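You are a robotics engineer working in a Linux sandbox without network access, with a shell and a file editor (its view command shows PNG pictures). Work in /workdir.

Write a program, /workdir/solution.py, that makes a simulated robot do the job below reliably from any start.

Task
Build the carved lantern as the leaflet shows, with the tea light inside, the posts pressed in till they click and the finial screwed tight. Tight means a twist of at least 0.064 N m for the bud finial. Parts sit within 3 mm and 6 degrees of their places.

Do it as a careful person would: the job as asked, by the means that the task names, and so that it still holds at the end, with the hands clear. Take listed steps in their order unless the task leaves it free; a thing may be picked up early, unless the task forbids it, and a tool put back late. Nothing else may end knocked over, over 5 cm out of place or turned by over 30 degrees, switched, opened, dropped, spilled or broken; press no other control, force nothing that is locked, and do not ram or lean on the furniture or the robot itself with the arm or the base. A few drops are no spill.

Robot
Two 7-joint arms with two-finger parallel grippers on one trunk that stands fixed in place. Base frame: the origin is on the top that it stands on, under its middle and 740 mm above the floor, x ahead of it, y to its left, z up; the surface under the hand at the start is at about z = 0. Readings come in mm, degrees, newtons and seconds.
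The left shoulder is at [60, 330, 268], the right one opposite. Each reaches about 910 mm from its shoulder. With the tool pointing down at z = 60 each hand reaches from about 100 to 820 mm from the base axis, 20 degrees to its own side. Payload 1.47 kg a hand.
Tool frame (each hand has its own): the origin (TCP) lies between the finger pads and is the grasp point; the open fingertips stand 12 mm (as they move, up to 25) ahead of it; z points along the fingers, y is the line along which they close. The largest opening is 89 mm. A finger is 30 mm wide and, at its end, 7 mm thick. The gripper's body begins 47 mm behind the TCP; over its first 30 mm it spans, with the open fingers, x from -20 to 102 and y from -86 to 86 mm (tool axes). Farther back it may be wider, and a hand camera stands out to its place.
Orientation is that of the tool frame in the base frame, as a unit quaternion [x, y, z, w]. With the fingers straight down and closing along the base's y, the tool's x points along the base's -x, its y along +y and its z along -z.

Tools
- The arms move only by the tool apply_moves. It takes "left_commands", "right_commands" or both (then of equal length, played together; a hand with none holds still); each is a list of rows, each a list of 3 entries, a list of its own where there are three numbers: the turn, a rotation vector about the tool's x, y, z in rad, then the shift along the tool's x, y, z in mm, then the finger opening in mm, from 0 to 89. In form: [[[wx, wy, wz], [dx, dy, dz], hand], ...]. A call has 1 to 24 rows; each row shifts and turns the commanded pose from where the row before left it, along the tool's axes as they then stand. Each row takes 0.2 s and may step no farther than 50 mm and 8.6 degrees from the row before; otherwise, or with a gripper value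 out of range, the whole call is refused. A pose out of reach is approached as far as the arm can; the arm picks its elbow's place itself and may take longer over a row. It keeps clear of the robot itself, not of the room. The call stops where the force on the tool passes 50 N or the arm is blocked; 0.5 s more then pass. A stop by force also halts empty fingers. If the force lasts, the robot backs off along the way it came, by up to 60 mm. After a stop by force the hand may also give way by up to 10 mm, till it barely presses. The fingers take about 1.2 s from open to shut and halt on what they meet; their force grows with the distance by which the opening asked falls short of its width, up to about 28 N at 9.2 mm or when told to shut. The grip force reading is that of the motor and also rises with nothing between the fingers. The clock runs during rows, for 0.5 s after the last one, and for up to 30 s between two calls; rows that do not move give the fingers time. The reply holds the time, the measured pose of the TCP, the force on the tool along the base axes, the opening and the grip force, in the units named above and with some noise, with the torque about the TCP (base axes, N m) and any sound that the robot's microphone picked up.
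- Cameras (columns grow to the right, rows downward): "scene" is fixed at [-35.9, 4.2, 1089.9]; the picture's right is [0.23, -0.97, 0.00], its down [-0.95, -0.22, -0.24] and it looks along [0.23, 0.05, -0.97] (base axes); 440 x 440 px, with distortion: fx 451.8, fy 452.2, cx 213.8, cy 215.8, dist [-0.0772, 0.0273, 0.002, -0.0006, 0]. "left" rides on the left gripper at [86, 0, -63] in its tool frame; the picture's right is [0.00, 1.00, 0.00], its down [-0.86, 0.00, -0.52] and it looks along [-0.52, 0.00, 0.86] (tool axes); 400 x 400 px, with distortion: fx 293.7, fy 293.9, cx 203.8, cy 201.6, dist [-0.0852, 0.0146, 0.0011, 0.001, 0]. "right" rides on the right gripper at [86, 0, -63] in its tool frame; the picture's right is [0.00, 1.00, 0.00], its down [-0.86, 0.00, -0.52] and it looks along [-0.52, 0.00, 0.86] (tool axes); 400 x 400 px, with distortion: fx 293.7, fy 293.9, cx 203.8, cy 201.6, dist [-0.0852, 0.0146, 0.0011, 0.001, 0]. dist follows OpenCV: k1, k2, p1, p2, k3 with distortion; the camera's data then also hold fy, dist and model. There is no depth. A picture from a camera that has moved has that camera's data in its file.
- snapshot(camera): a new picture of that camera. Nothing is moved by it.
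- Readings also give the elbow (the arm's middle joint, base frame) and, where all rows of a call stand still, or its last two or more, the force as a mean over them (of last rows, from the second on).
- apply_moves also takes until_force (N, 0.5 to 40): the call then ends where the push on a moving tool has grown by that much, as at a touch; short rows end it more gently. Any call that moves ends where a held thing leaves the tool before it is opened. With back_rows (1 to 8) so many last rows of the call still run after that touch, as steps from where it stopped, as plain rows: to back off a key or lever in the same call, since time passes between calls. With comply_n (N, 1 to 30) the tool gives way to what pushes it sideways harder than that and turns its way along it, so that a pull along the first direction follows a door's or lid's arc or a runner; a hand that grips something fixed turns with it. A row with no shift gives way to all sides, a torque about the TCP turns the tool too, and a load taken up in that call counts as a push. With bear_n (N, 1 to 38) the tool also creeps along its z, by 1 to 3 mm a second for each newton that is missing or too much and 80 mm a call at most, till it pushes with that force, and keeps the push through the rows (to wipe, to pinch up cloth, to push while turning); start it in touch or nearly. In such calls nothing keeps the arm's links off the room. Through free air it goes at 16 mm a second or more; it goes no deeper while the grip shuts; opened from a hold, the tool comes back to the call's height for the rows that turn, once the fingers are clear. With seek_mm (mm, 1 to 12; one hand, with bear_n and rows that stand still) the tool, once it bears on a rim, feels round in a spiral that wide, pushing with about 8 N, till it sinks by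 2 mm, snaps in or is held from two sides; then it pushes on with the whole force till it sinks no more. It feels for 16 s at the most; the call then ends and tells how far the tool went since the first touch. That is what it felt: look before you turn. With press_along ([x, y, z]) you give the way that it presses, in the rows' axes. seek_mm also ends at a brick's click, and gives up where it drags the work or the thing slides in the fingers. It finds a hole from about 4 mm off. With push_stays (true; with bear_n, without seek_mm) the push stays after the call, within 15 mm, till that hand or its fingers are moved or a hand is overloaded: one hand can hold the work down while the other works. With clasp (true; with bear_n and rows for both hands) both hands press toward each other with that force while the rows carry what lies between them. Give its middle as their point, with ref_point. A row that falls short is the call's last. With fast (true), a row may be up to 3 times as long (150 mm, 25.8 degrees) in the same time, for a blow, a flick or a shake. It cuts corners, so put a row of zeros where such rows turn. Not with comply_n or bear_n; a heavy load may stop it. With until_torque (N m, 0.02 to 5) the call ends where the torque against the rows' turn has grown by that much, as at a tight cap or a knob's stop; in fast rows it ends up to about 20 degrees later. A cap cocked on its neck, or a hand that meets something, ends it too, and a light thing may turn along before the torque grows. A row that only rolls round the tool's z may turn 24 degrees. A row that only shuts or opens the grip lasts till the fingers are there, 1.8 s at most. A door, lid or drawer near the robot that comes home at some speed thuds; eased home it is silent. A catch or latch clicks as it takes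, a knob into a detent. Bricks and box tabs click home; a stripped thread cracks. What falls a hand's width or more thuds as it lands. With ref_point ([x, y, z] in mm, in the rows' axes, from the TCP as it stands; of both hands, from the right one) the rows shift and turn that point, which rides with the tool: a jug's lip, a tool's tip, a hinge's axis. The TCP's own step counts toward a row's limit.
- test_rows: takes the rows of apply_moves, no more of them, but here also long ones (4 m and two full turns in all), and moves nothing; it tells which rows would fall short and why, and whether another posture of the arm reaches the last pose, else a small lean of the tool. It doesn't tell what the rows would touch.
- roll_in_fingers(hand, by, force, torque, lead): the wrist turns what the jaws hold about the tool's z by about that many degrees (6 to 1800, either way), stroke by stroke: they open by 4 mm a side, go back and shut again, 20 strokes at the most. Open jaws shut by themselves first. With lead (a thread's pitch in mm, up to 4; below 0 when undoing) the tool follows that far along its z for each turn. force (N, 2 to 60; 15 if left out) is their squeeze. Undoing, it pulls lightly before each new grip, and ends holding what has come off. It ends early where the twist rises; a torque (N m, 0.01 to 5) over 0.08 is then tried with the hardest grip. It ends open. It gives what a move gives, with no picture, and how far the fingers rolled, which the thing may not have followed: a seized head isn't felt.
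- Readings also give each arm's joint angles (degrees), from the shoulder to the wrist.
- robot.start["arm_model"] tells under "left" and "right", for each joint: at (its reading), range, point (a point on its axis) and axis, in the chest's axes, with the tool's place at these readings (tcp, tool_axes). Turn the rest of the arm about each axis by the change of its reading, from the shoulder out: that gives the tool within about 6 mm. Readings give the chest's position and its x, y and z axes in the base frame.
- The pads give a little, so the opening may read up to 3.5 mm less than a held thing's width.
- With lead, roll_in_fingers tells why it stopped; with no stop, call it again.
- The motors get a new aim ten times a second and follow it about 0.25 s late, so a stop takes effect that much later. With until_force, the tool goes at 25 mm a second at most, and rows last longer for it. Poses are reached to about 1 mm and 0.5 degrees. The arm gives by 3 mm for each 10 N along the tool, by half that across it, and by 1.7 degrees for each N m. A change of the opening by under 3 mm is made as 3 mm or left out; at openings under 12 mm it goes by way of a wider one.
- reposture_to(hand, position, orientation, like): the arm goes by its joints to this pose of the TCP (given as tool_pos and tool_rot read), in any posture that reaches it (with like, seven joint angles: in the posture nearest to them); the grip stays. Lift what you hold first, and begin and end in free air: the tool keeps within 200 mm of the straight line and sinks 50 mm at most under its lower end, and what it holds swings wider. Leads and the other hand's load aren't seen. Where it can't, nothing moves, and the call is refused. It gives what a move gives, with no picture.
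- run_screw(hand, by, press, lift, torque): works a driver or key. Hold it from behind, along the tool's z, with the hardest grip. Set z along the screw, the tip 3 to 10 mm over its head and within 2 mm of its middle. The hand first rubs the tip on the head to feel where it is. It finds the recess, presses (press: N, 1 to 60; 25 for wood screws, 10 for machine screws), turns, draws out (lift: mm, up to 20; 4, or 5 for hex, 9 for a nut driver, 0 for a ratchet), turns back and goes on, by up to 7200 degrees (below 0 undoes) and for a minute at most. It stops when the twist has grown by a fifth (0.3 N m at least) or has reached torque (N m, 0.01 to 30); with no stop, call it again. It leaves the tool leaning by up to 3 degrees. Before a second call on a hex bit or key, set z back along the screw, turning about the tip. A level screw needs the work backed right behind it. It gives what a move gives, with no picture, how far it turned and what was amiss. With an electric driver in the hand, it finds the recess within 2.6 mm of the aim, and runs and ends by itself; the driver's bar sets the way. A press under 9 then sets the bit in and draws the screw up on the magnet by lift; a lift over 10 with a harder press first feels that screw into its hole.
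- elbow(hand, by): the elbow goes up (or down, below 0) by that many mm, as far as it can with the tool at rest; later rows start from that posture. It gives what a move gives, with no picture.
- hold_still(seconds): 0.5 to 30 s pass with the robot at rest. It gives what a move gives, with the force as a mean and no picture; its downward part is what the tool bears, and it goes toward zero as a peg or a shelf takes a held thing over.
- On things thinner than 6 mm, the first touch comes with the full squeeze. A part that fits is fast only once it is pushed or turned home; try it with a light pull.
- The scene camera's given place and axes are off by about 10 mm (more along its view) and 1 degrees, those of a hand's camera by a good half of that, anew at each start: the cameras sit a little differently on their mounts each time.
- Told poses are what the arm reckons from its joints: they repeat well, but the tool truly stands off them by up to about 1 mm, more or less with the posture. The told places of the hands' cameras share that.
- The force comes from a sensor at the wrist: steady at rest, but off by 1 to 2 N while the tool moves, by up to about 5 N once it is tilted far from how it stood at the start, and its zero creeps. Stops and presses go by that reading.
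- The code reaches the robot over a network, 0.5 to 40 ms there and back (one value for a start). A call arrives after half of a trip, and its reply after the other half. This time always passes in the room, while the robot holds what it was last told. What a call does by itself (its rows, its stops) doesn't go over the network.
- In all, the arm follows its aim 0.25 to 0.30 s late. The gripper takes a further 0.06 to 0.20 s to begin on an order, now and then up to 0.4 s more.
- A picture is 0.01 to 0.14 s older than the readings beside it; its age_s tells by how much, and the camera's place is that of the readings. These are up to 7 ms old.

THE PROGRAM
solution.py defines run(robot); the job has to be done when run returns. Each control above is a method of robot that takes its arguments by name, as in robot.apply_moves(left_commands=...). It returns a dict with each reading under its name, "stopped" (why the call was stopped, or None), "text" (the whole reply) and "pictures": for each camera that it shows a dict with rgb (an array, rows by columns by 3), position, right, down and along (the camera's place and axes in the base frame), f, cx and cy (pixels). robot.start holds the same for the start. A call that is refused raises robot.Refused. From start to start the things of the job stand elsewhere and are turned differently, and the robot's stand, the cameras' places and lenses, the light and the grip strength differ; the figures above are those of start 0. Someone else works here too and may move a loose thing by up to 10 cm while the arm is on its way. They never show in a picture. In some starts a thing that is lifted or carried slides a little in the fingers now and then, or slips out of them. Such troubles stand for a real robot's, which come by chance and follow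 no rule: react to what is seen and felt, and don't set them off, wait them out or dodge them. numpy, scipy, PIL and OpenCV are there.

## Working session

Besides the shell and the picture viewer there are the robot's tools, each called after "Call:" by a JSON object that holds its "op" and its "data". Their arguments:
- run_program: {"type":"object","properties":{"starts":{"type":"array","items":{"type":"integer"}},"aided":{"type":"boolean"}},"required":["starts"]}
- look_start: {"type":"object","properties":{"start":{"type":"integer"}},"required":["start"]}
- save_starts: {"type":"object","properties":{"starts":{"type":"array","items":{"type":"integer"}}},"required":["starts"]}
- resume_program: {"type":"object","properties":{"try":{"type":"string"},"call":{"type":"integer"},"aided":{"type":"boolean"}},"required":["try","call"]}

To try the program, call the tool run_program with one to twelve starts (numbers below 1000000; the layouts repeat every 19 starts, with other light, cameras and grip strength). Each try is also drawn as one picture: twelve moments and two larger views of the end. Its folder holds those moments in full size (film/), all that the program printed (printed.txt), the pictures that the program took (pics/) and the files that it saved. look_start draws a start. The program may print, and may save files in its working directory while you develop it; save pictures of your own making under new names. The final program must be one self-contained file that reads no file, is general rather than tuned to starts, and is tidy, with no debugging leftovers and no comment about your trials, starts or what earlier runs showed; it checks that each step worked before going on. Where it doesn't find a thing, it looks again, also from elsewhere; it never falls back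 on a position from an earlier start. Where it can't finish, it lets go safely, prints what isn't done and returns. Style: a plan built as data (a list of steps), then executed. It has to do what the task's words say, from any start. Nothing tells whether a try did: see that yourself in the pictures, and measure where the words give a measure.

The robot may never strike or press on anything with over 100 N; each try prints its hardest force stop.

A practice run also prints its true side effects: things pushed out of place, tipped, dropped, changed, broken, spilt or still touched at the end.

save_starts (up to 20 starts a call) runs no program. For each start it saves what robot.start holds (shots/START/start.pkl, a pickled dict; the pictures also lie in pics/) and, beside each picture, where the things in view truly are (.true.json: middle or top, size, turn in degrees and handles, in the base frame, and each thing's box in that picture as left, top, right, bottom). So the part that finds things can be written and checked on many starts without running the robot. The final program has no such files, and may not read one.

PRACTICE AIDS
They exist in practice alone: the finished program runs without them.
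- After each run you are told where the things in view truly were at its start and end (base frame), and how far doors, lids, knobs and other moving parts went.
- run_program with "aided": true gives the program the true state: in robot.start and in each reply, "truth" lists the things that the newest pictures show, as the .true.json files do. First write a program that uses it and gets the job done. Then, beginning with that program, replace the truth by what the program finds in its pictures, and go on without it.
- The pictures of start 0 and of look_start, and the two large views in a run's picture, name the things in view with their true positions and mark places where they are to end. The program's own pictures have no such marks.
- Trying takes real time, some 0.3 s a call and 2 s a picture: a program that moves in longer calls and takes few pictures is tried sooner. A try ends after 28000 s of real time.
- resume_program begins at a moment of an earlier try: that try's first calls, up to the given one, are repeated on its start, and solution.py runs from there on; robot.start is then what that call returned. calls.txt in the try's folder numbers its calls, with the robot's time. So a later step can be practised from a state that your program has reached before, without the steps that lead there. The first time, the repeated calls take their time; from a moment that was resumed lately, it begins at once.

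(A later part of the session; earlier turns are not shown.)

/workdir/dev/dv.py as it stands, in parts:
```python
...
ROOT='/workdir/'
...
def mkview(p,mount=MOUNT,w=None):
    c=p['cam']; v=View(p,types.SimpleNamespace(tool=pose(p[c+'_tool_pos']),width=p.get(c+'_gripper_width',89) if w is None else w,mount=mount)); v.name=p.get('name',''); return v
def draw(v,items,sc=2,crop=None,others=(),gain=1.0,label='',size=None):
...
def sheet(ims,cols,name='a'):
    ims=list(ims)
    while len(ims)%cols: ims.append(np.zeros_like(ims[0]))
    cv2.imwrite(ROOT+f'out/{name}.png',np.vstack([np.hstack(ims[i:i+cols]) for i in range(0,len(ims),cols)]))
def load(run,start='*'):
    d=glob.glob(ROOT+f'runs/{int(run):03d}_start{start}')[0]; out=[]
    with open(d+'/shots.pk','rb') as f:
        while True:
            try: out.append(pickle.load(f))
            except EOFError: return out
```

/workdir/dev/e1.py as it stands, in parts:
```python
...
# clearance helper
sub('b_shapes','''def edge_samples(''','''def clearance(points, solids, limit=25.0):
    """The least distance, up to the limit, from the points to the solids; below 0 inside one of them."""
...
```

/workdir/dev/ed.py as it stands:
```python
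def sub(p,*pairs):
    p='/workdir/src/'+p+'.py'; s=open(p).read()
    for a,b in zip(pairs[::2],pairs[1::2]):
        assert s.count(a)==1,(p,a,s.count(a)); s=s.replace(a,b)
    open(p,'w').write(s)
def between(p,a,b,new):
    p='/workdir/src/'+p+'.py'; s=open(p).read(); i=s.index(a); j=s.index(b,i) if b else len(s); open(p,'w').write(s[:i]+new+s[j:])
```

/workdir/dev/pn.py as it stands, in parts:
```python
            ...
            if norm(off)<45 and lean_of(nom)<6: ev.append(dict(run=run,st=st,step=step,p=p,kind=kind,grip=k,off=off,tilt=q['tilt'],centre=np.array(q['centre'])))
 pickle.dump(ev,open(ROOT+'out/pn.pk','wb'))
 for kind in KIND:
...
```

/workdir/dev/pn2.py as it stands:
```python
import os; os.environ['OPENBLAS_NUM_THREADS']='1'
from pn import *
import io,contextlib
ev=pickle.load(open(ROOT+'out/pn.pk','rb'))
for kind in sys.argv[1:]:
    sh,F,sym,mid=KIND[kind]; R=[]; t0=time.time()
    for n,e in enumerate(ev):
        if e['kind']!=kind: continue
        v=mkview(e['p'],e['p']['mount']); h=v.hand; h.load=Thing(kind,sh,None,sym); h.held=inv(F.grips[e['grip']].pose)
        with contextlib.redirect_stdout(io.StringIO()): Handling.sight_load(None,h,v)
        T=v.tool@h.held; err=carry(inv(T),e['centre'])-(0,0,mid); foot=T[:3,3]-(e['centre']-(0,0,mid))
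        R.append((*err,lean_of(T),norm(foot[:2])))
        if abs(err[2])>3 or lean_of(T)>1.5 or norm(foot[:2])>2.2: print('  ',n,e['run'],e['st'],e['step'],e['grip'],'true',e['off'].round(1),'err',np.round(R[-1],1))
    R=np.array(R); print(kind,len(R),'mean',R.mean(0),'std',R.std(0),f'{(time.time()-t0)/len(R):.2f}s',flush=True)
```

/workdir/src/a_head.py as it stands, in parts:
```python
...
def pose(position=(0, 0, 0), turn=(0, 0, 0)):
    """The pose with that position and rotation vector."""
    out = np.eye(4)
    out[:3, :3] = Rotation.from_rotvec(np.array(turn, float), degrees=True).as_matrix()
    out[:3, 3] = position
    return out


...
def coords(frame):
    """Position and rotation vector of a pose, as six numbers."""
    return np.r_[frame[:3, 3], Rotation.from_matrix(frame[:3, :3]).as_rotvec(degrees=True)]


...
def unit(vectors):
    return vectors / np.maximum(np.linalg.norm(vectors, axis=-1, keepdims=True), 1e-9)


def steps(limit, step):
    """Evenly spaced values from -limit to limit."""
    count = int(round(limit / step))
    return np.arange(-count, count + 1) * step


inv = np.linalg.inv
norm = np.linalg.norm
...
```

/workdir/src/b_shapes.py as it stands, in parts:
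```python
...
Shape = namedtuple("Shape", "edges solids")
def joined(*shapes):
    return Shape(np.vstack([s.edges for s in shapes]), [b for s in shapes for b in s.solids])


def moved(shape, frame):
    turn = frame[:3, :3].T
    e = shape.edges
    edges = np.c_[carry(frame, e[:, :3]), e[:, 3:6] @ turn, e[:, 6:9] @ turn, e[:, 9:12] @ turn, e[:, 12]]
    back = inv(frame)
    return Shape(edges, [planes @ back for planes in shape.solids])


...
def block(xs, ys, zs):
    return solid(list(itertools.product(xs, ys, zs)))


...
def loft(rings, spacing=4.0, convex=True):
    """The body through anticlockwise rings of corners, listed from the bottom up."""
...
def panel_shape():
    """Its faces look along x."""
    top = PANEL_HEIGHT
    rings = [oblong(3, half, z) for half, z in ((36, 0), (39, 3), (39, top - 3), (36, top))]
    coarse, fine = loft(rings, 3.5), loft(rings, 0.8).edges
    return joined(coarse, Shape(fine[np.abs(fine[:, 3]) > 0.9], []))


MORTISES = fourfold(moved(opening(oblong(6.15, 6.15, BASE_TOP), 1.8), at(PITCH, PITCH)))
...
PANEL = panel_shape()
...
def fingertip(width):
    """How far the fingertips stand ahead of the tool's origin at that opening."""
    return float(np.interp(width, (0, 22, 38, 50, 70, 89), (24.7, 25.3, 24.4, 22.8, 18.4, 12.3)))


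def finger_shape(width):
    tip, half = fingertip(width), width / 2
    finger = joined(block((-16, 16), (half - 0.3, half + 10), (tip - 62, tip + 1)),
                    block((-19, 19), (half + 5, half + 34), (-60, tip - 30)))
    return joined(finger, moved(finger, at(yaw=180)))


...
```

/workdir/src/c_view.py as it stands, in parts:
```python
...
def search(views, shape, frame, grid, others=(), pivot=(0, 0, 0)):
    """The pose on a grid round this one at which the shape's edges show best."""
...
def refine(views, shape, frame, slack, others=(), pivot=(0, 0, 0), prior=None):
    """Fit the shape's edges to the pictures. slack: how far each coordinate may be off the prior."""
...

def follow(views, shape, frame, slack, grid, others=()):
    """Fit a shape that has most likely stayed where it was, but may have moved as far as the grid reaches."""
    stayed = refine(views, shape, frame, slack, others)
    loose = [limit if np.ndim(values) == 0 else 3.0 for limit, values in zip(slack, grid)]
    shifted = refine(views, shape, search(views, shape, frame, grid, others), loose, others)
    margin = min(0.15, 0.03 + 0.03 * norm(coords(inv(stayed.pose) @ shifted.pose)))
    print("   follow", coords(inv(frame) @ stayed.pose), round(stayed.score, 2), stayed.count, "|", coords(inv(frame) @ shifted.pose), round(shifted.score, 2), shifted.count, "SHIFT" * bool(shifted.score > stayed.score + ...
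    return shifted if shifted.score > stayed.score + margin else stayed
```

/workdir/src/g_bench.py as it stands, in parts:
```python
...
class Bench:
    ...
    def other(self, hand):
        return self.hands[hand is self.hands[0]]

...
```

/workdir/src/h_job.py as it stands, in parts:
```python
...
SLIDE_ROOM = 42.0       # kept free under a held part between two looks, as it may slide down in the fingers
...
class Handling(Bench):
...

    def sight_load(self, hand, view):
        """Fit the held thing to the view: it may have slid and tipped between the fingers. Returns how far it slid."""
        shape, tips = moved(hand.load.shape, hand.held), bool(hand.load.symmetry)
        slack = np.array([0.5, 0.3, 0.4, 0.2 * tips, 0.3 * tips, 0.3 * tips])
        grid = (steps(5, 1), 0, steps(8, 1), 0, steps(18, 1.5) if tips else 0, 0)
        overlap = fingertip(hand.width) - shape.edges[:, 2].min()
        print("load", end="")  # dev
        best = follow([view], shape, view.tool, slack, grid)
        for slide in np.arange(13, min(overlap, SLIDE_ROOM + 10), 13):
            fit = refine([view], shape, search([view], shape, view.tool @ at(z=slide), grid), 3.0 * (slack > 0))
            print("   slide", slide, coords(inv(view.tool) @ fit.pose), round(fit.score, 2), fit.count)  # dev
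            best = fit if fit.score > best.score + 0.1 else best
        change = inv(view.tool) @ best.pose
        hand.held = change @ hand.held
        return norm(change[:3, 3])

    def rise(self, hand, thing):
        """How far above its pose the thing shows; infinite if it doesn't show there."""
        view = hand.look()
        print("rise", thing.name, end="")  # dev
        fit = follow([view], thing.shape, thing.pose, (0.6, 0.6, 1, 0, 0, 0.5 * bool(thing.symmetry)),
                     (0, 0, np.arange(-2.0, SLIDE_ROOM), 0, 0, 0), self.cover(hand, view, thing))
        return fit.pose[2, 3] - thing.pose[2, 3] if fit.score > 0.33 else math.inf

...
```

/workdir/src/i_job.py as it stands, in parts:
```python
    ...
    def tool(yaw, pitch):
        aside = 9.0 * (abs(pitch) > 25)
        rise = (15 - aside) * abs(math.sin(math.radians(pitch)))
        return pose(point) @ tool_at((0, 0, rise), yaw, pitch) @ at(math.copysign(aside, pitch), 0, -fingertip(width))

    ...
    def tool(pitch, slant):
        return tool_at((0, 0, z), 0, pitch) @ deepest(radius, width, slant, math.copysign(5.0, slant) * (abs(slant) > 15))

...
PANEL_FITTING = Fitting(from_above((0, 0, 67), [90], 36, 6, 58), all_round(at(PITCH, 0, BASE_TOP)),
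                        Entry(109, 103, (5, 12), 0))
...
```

```bash
cd /workdir/dev; cp -r ../src ../bak/src_$(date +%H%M); python3 - <<'EOF'
from ed import *
between('h_job','    def sight_load','    def rise','''    def sight_load(self, hand, view):
        """Fit the held thing to the view: it may have slid and tipped between the fingers. Returns how far it slid."""
        shape, turns = moved(hand.load.shape, hand.held), bool(hand.load.symmetry)
        slack = np.array([0.5, 0.3, 0.4, 0.2 * turns, 0.3 * turns, 0.3 * turns])
        overlap = fingertip(hand.width) - shape.edges[:, 2].min()
        best = refine([view], shape, view.tool, slack)
        print("load", coords(inv(view.tool) @ best.pose), round(best.score, 2), best.count)  # dev
        for tips, slide in itertools.product(range(1 + turns), np.arange(0, min(overlap, SLIDE_ROOM + 10), 13)):
            start = view.tool @ pose(slide * unit(view.tool[2, :3] * (-1, 0, -1)))
            start = search([view], shape, start, (steps(5, 1), 0, steps(8, 1), 0, steps(18 * tips, 1.5), 0))
            fit = refine([view], shape, start, np.maximum(slack, (3, 0, 3, 0, 3 * tips, 0)))
            if better(fit, best, 0.1 * tips):
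                best = fit
                print("   slide", slide, coords(inv(view.tool) @ fit.pose), round(fit.score, 2), fit.count)  # dev
        change = inv(view.tool) @ best.pose
        hand.held = change @ hand.held
        return norm(change[:3, 3])

''')
sub('c_view','''def follow(views''','''def better(fit, other, margin=0.0):
    """Whether the fit beats the other one clearly enough, considering how far apart they are."""
    return fit.score > other.score + max(margin, min(0.15, 0.03 + 0.03 * norm(coords(inv(other.pose) @ fit.pose))))


def follow(views''','''    margin = min(0.15, 0.03 + 0.03 * norm(coords(inv(stayed.pose) @ shifted.pose)))
''','','"SHIFT" * bool(shifted.score > stayed.score + margin)','"SHIFT" * bool(better(shifted, stayed))','shifted if shifted.score > stayed.score + margin else stayed','shifted if better(shifted, stayed) else stayed')
sub('b_shapes','''    coarse, fine = loft(rings, 3.5), loft(rings, 0.8).edges
    return joined(coarse, Shape(fine[np.abs(fine[:, 3]) > 0.9], []))
''','''    coarse, fine = loft(rings, 3.5), loft(rings, 0.8).edges
    fine[fine[:, 2] > top / 2, 12] = 1      # the upper chamfers show how far a held panel has slid
    return joined(coarse, Shape(fine[np.abs(fine[:, 3]) > 0.9], []))
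''','''    tip, half = fingertip(width), width / 2
    finger = joined(block((-16, 16), (half - 0.3, half + 10)''','''    """What the fingers hide. Nothing shows well through a narrow gap between them."""
    tip, half = fingertip(width), width / 2
    finger = joined(block((-16, 16), (half - 0.3 if width > 10 else -1, half + 10)''')
EOF
(python3 pn2.py panel cup light > /tmp/p1.txt & python3 pn2.py post frame roof finial > /tmp/p2.txt; wait); cat /tmp/p1.txt /tmp/p2.txt
```

```text
   44 29 29 s17 0 true [ 0.5 -1.8 -4.4] err [0.6 0.2 3.1 0.6 0.7]
   141 29 54 s15 0 true [  0.1  -1.3 -11.4] err [ 0.3  1.  -4.3  0.1  1.1]
   170 30 58 s18 0 true [-0.5 -1.3 -6.9] err [-0.2 -1.  -6.9  0.3  0.9]
   180 30 60 s17 0 true [ 0.  -2.5 -0.5] err [ 0.2 -2.3 -0.5  0.3  2.3]
   192 30 61 s16 0 true [-0.1 -0.7 -3.6] err [-0.1 -0.5 -3.7  0.1  0.6]
   346 32 104 s15 0 true [ 0.2 -3.1 -0.7] err [ 0.3 -1.8  3.6  1.2  0.8]
   437 33 107 s21 0 true [-0.3 -0.8 -4.6] err [-0.  -0.8 -4.6  0.1  0.7]
   446 33 108 s17 0 true [ -0.8   1.  -25.2] err [-0.4  2.  -3.4  0.1  2.1]
   479 33 111 s17 0 true [-0.1 -2.1  0.5] err [ 0.1 -2.   0.5  0.3  2.3]
   481 33 111 s21 1 true [-0.1 -0.7 -0.9] err [ 0.  -2.6  3.   2.9  0.2]
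   514 33 114 s21 0 true [  0.2  -1.2 -21.1] err [ 0.3  1.1 -3.1  0.3  0.8]
   557 33 118 s19 0 true [-0.7 -2.3  0.2] err [-0.3 -2.2  0.2  0.2  2.3]
   558 33 118 s21 0 true [ 0.5 -2.3  0.8] err [ 0.8 -2.2  0.8  0.1  2.3]
panel 189 mean [0.05 0.25 0.16 0.24 0.85] std [0.41 0.88 1.23 0.25 0.47] 0.40s
cup 48 mean [ 0.02 -0.11 -0.28  0.18  0.67] std [0.59 0.44 0.43 0.1  0.33] 0.04s
light 24 mean [-0.07  0.01 -0.52  0.18  0.66] std [0.55 0.46 0.54 0.11 0.3 ] 0.05s
   411 32 98 s13 0 true [-0.  -0.5 -8.5] err [ 0.  -0.5  0.2  2.4  2.9]
post 192 mean [-0.01 -0.03 -0.27  0.26  0.73] std [0.6  0.41 0.41 0.22 0.44] 0.63s
   46 29 29 s19 4 true [ 1.1 -1.  -2.7] err [-5.1 -1.  -8.4 17.5  4.5]
frame 45 mean [ 0.01 -0.11 -0.3   0.67  0.73] std [0.9  0.51 1.3  2.55 0.65] 0.20s
   146 29 54 s20 0 true [ 0.8  1.1 -4.5] err [-4.4 -4.  -3.8 17.9 16.3]
roof 20 mean [-0.34 -0.56 -0.41  1.11  1.45] std [1.01 0.92 0.85 3.85 3.44] 0.62s
finial 43 mean [ 0.24 -0.11 -0.52  0.21  0.7 ] std [0.62 0.43 0.42 0.08 0.41] 0.05s
```

```bash
cd /workdir/dev; python3 - <<'EOF'
from pn import *
ev=pickle.load(open(ROOT+'out/pn.pk','rb')); ims=[]
for n in (170,437,446,481,558,479,346,141):
    e=ev[n]; v=mkview(e['p'],e['p']['mount']); T=v.tool@inv(PANEL_FITTING.grips[e['grip']].pose)@pose(e['off']*(0,1,1))
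    im=draw(v,[(PANEL,T)],sc=2.4,gain=1.3); ims.append(im[:760,390:600].copy()); cv2.putText(ims[-1],str(n),(3,14),0,0.5,(0,255,255),1)
sheet(ims,8)
EOF
```

```text
(no output)
```

View /workdir/out/a.png

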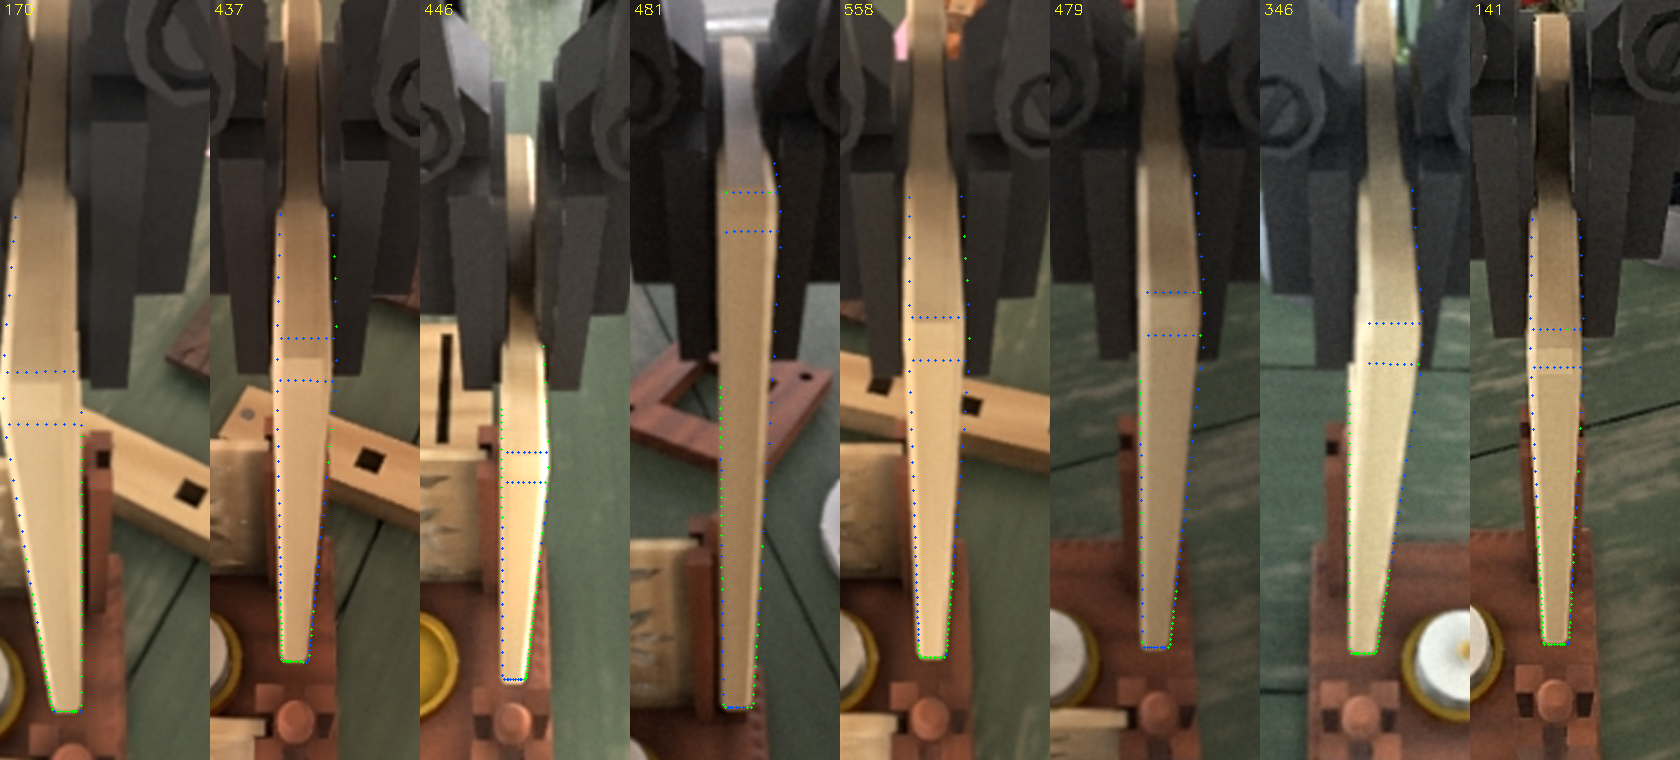

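```bash
cd /workdir; ls; ls src dev bak | head -120; grep -n "top / 2" src/*; wc -l src/*
```

```text
bak
dev
out
pics
runs
shots
solution.py
src
start0
bak:
src_0030
src_0213
src_0228
src_0438
src_1618
src_1700
src_1830
src_1850
src_2020
src_2130
src_2225

dev:
a1.py
a2.py
a3.py
a4.py
a5.py
a6.py
a7.py
ba0.py
build.py
c1.py
chk.py
corr0.npy
cov.py
cov2.py
dv.py
e1.py
e2.py
ed.py
f1.py
f2.py
full.py
ik.py
j1.py
k1.py
k10.py
k2.py
k3.py
k4.py
k5.py
k6.py
k7.py
k8.py
k9.py
lay.py
lg.sh
lib0.py
lib1.py
ls.py
lv.py
m1.py
m2.py
m3.py
mk.py
mont.py
overview.py
pn.py
pn2.py
rec.py
shapefit.py
sim.py
sim.sh
st.py
t1.py
t2.py
t3.py
t4.py
t5.py
t6.py
t7.py
v0.py
x1.py
x10.py
x11.py
x2.py
x3.py
x4.py
x5.py
x6.py
x7.py
x8.py
x9.py

src:
a_head.py
b_shapes.py
c_view.py
d_hand.py
e_find.py
f_calib.py
g_bench.py
h_job.py
i_job.py
src/b_shapes.py:127:    fine[fine[:, 2] > top / 2, 12] = 1      # the upper chamfers show how far a held panel has slid
   121 src/a_head.py
   188 src/b_shapes.py
   201 src/c_view.py
   331 src/d_hand.py
   246 src/e_find.py
    64 src/f_calib.py
   176 src/g_bench.py
   406 src/h_job.py
   306 src/i_job.py
  2039 total
```

```bash
cd /workdir; cat src/a_head* src/b_shapes*
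```

```text
"""Build the carved lantern: cup, tea light, posts, panels, top frame, roof and finial.

Lengths are in mm, angles in degrees, forces in N. A pose is a 4 x 4 matrix.
"""
import contextlib
import functools
import itertools
import math
from collections import defaultdict, namedtuple

import cv2
import numpy as np
from scipy.optimize import least_squares
from scipy.spatial import ConvexHull
from scipy.spatial.transform import Rotation


class Failed(Exception):
    """A step did not work."""


class NoWay(Failed):
    """Neither hand has the room or the reach for something."""


class Short(Failed):
    """An arm fell short of where it was sent."""


class Blocked(Failed):
    """An arm has met something on its way."""


class Moved(Failed):
    """A thing is not where it was last seen."""

    def __init__(self, thing):
        super().__init__(f"the {thing.name} is not where it was")
        self.thing = thing


class Slipped(Failed):
    """A thing has left the fingers."""

    def __init__(self, thing):
        super().__init__(f"the {thing.name} slipped out of the fingers")


# ---------------------------------------------------------------- poses

def pose(position=(0, 0, 0), turn=(0, 0, 0)):
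    """The pose with that position and rotation vector."""
    out = np.eye(4)
    out[:3, :3] = Rotation.from_rotvec(np.array(turn, float), degrees=True).as_matrix()
    out[:3, 3] = position
    return out


def poses_of(values):
    """The poses for an array of positions and rotation vectors, six numbers each."""
    rows = np.reshape(values, (-1, 6))
    out = np.tile(np.eye(4), (len(rows), 1, 1))
    out[:, :3, :3], out[:, :3, 3] = Rotation.from_rotvec(rows[:, 3:], degrees=True).as_matrix(), rows[:, :3]
    return out.reshape(*values.shape[:-1], 4, 4)


def at(x=0.0, y=0.0, z=0.0, yaw=0.0):
    return pose((x, y, z), (0, 0, yaw))


def pitched(angle):
    return pose(turn=(0, angle, 0))


def placed(frame, position):
    """The same orientation at another position."""
    out = frame.copy()
    out[:3, 3] = position
    return out


def along(position, y, z):
    """The pose with that position and those axes."""
    return np.vstack([np.c_[np.cross(y, z), y, z, position], (0, 0, 0, 1)])


def carry(frame, points):
    return np.asarray(points, float) @ frame[:3, :3].T + frame[:3, 3]


def coords(frame):
    """Position and rotation vector of a pose, as six numbers."""
    return np.r_[frame[:3, 3], Rotation.from_matrix(frame[:3, :3]).as_rotvec(degrees=True)]


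def yaw_of(frame):
    return math.degrees(math.atan2(frame[1, 0], frame[0, 0]))


def lean_of(frame):
    return math.degrees(math.acos(np.clip(frame[2, 2], -1, 1)))


def wrap(angle, period=360.0):
    return (angle + period / 2) % period - period / 2


def unit(vectors):
    return vectors / np.maximum(np.linalg.norm(vectors, axis=-1, keepdims=True), 1e-9)


def steps(limit, step):
    """Evenly spaced values from -limit to limit."""
    count = int(round(limit / step))
    return np.arange(-count, count + 1) * step


inv = np.linalg.inv
norm = np.linalg.norm
DOWN = pitched(180)


# ---------------------------------------------------------------- shapes of the parts

# edges: rows of point, tangent, the two faces' normals and a flag for a sharp crease.
# solids: convex bodies, each as rows of plane equations.
Shape = namedtuple("Shape", "edges solids")


def joined(*shapes):
    return Shape(np.vstack([s.edges for s in shapes]), [b for s in shapes for b in s.solids])


def moved(shape, frame):
    turn = frame[:3, :3].T
    e = shape.edges
    edges = np.c_[carry(frame, e[:, :3]), e[:, 3:6] @ turn, e[:, 6:9] @ turn, e[:, 9:12] @ turn, e[:, 12]]
    back = inv(frame)
    return Shape(edges, [planes @ back for planes in shape.solids])


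def fourfold(shape):
    return joined(*[moved(shape, at(yaw=90 * k)) for k in range(4)])


def solid(points):
    """A convex body that hides what is behind it and has no edges of its own."""
    planes = ConvexHull(np.reshape(points, (-1, 3))).equations
    return Shape(np.zeros((0, 13)), [np.unique(planes.round(5), axis=0)])


def block(xs, ys, zs):
    return solid(list(itertools.product(xs, ys, zs)))


def clearance(points, solids, limit=25.0):
    """The least distance, up to the limit, from the points to the solids; below 0 inside one of them."""
    least, low, high = limit, points.min(axis=0), points.max(axis=0)
    for planes in solids:
        gaps = np.minimum(planes[:, :3] * low, planes[:, :3] * high).sum(axis=1) + planes[:, 3]
        if gaps.max() < least:
            side = planes[gaps.argmax()]
            near = points[points @ side[:3] + side[3] < least]
            least = (planes[:, :3] @ near.T + planes[:, 3:]).max(axis=0).min(initial=least)
    return least


def edge_samples(start, end, first, second, spacing):
    count = max(1, int(round(norm(end - start) / spacing)))
    shares = (np.arange(count)[:, None] + 0.5) / count
    tail = np.r_[unit(end - start), first, second, first @ second < 0.6]
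    return np.c_[start + shares * (end - start), np.tile(tail, (count, 1))]


def loft(rings, spacing=4.0, convex=True):
    """The body through anticlockwise rings of corners, listed from the bottom up."""
    rings = np.array(rings, float)
    ahead = np.roll(rings, -1, axis=1)
    faces = unit(np.cross(ahead[1:] - rings[:-1], rings[1:] - ahead[:-1]))
    cap = np.tile([0.0, 0.0, 1.0], (1, rings.shape[1], 1))
    layers = np.concatenate([-cap, faces, cap])
    edges = []
    for k, i in np.ndindex(rings.shape[:2]):
        edges.append(edge_samples(rings[k, i], ahead[k, i], layers[k, i], layers[k + 1, i], spacing))
        if k + 1 < len(rings):
            edges.append(edge_samples(rings[k, i], rings[k + 1, i], faces[k, i - 1], faces[k, i], spacing))
    return Shape(np.vstack(edges), solid(rings).solids if convex else [])


def oblong(half_x, half_y, z):
    return [(half_x, half_y, z), (-half_x, half_y, z), (-half_x, -half_y, z), (half_x, -half_y, z)]


def circle(radius, z, count=24):
    turns = np.arange(count) * 2 * np.pi / count
    return np.c_[radius * np.cos(turns), radius * np.sin(turns), np.full(count, z)]


def squared(*profile, spacing=4.0):
    return loft([oblong(half, half, z) for half, z in profile], spacing)


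def turned(*profile, count=24):
    return loft([circle(radius, z, count) for radius, z in profile], 2.5)


def opening(ring, spacing=2.5):
    """The rim of a hole in a level face."""
    ring = np.array(ring, float)
    up = np.array([0.0, 0.0, 1.0])
    edges = [edge_samples(a, b, up, unit(np.cross(up, b - a)), spacing)
             for a, b in zip(ring, np.roll(ring, -1, axis=0))]
    return Shape(np.vstack(edges), [])


PITCH = 46.0            # from the lantern's middle to a post's axis, along either side
BASE_TOP = 26.0
TENON = 16.0
SHOULDER = 124.0        # above a post's foot
POST_LENGTH = 135.0
PANEL_HEIGHT = 106.0
FRAME_TOP = 14.0
FINIAL_LENGTH = 45.0
SPIGOT = 7.5
NECK_FOOT, NECK_TOP, STUD_TOP = 45.0, 65.5, 77.0
POST_FOOT, PANEL_FOOT = 6.0, 4.0        # in their racks
RACK_SLOTS = (-78.0, -26.0, 26.0, 78.0)


def post_shape():
    corner = [(11, 3.5), (11, 11), (3.5, 11), (3.5, 6), (-3.5, 6)]
    outline = np.vstack([carry(at(yaw=90 * k), [(x, y, 0) for x, y in corner]) for k in range(4)])
    body = loft([outline + (0, 0, TENON), outline + (0, 0, SHOULDER)], convex=False)
    level = np.abs(body.edges[:, 5]) < 0.5
    outer = np.abs(body.edges[:, :2]).max(axis=1) > 10
    ends = loft([outline + (0, 0, TENON), outline + (0, 0, SHOULDER)], 1.8, convex=False).edges
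    edges = np.vstack([body.edges[outer & ~level], ends[np.abs(ends[:, 5]) < 0.5]])
    return joined(Shape(edges, []), fourfold(block((3.5, 11), (3.5, 11), (TENON, SHOULDER))),
                  block((-6, 6), (-6, 6), (0, SHOULDER)),
                  turned((5, SHOULDER), (5, POST_LENGTH - 4), (3.3, POST_LENGTH), count=16))


def panel_shape():
    """Its faces look along x."""
    top = PANEL_HEIGHT
    rings = [oblong(3, half, z) for half, z in ((36, 0), (39, 3), (39, top - 3), (36, top))]
    coarse, fine = loft(rings, 3.5), loft(rings, 0.8).edges
    fine[fine[:, 2] > top / 2, 12] = 1      # the upper chamfers show how far a held panel has slid
    return joined(coarse, Shape(fine[np.abs(fine[:, 3]) > 0.9], []))


MORTISES = fourfold(moved(opening(oblong(6.15, 6.15, BASE_TOP), 1.8), at(PITCH, PITCH)))
BASE = joined(squared((65, 0), (65, 23), (62, BASE_TOP), spacing=7), MORTISES)
FRAME = joined(loft([oblong(61, 61, 0), oblong(61, 61, FRAME_TOP)], convex=False),
               opening(oblong(31.5, 31.5, FRAME_TOP)), fourfold(block((31.5, 61), (-61, 61), (0, FRAME_TOP))),
               fourfold(moved(opening(circle(5.3, FRAME_TOP, 16)), at(PITCH, PITCH))))
STUD = turned((3, NECK_TOP), (3, STUD_TOP - 1.5), (2, STUD_TOP), count=16)
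ROOF = joined(squared((30.5, 0), (30.5, SPIGOT)), squared((71.3, SPIGOT), (71.3, 13)),
              solid([oblong(62, 62, 13), oblong(12, 12, NECK_FOOT - 2)]),
              turned((11.8, NECK_FOOT), (11.8, NECK_TOP)), STUD)
CUP = joined(turned((24, 0), (24, 18), count=36), opening(circle(19.7, 18, 36)))
LIGHT = joined(turned((19, 0), (19, 20), count=36), turned((2, 20), (3.5, 26), (0.5, 37), count=12))
FINIAL = joined(turned((12, 0), (12, 14)),
                turned((12.8, 14), (14.5, 19), (14.5, 25), (12, 32), (7.9, 38), (0.5, FINIAL_LENGTH)))
POST = post_shape()
PANEL = panel_shape()
POST_RACK = loft([oblong(104, 18, 0), oblong(104, 18, 22)])
PANEL_RACK = loft([oblong(104, 47, 0), oblong(104, 47, 18)])


def fingertip(width):
    """How far the fingertips stand ahead of the tool's origin at that opening."""
    return float(np.interp(width, (0, 22, 38, 50, 70, 89), (24.7, 25.3, 24.4, 22.8, 18.4, 12.3)))


def finger_shape(width):
    """What the fingers hide. Nothing shows well through a narrow gap between them."""
    tip, half = fingertip(width), width / 2
    finger = joined(block((-16, 16), (half - 0.3 if width > 10 else -1, half + 10), (tip - 62, tip + 1)),
                    block((-19, 19), (half + 5, half + 34), (-60, tip - 30)))
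    return joined(finger, moved(finger, at(yaw=180)))


def cloud(xs, ys, zs, spacing=9.0):
    """Points on the surface of a box."""
    axes = [np.linspace(low, high, 1 + math.ceil(abs(high - low) / spacing)) for low, high in (xs, ys, zs)]
    points = np.array(list(itertools.product(*axes)))
    return points[((points == points.min(axis=0)) | (points == points.max(axis=0))).any(axis=1)]


# The wrist's centre lies this far behind the tool's origin and this far off its axis.
WRIST_BACK, WRIST_ASIDE = 247.0, 76.0
WRIST = np.vstack([circle(50, y, 16)[:, (0, 2, 1)] for y in steps(80, 16)] + [cloud((-116, -40), (-44, 44), (-45, 50), 18)])
SLEEVE = np.vstack([circle(50, -z, 12) for z in range(60, 350, 30)])
PALM = np.vstack([circle(39, -z, 20) for z in range(77, 200, 15)]
                 + [cloud((66, 102), (-16, 16), (-82, -47)), cloud((-20, 20), (-38, 38), (-77, -47)),
                    cloud((-56, -38), (-16, 16), (-140, -80))])


@functools.cache
def hand_points(width):
    """Points on the outside of the hand, in the tool frame."""
    tip, half = fingertip(width), width / 2
    finger = np.vstack([cloud((-15, 15), (half, half + 8), (tip - 40, tip)),
                        cloud((-8, 8), (half + 8, half + 13), (tip - 40, tip - 14)),
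                        cloud((-19, 19), (half + 4, half + 18), (-77, tip - 38)),
                        cloud((-11, 11), (half + 18, half + 28), (tip - 52, tip - 44)),
                        cloud((-13, 13), (half + 18, 58.5 + 0.6 * half), (-77, tip - 52))])
    return np.vstack([finger, finger * (1, -1, 1), PALM])
```

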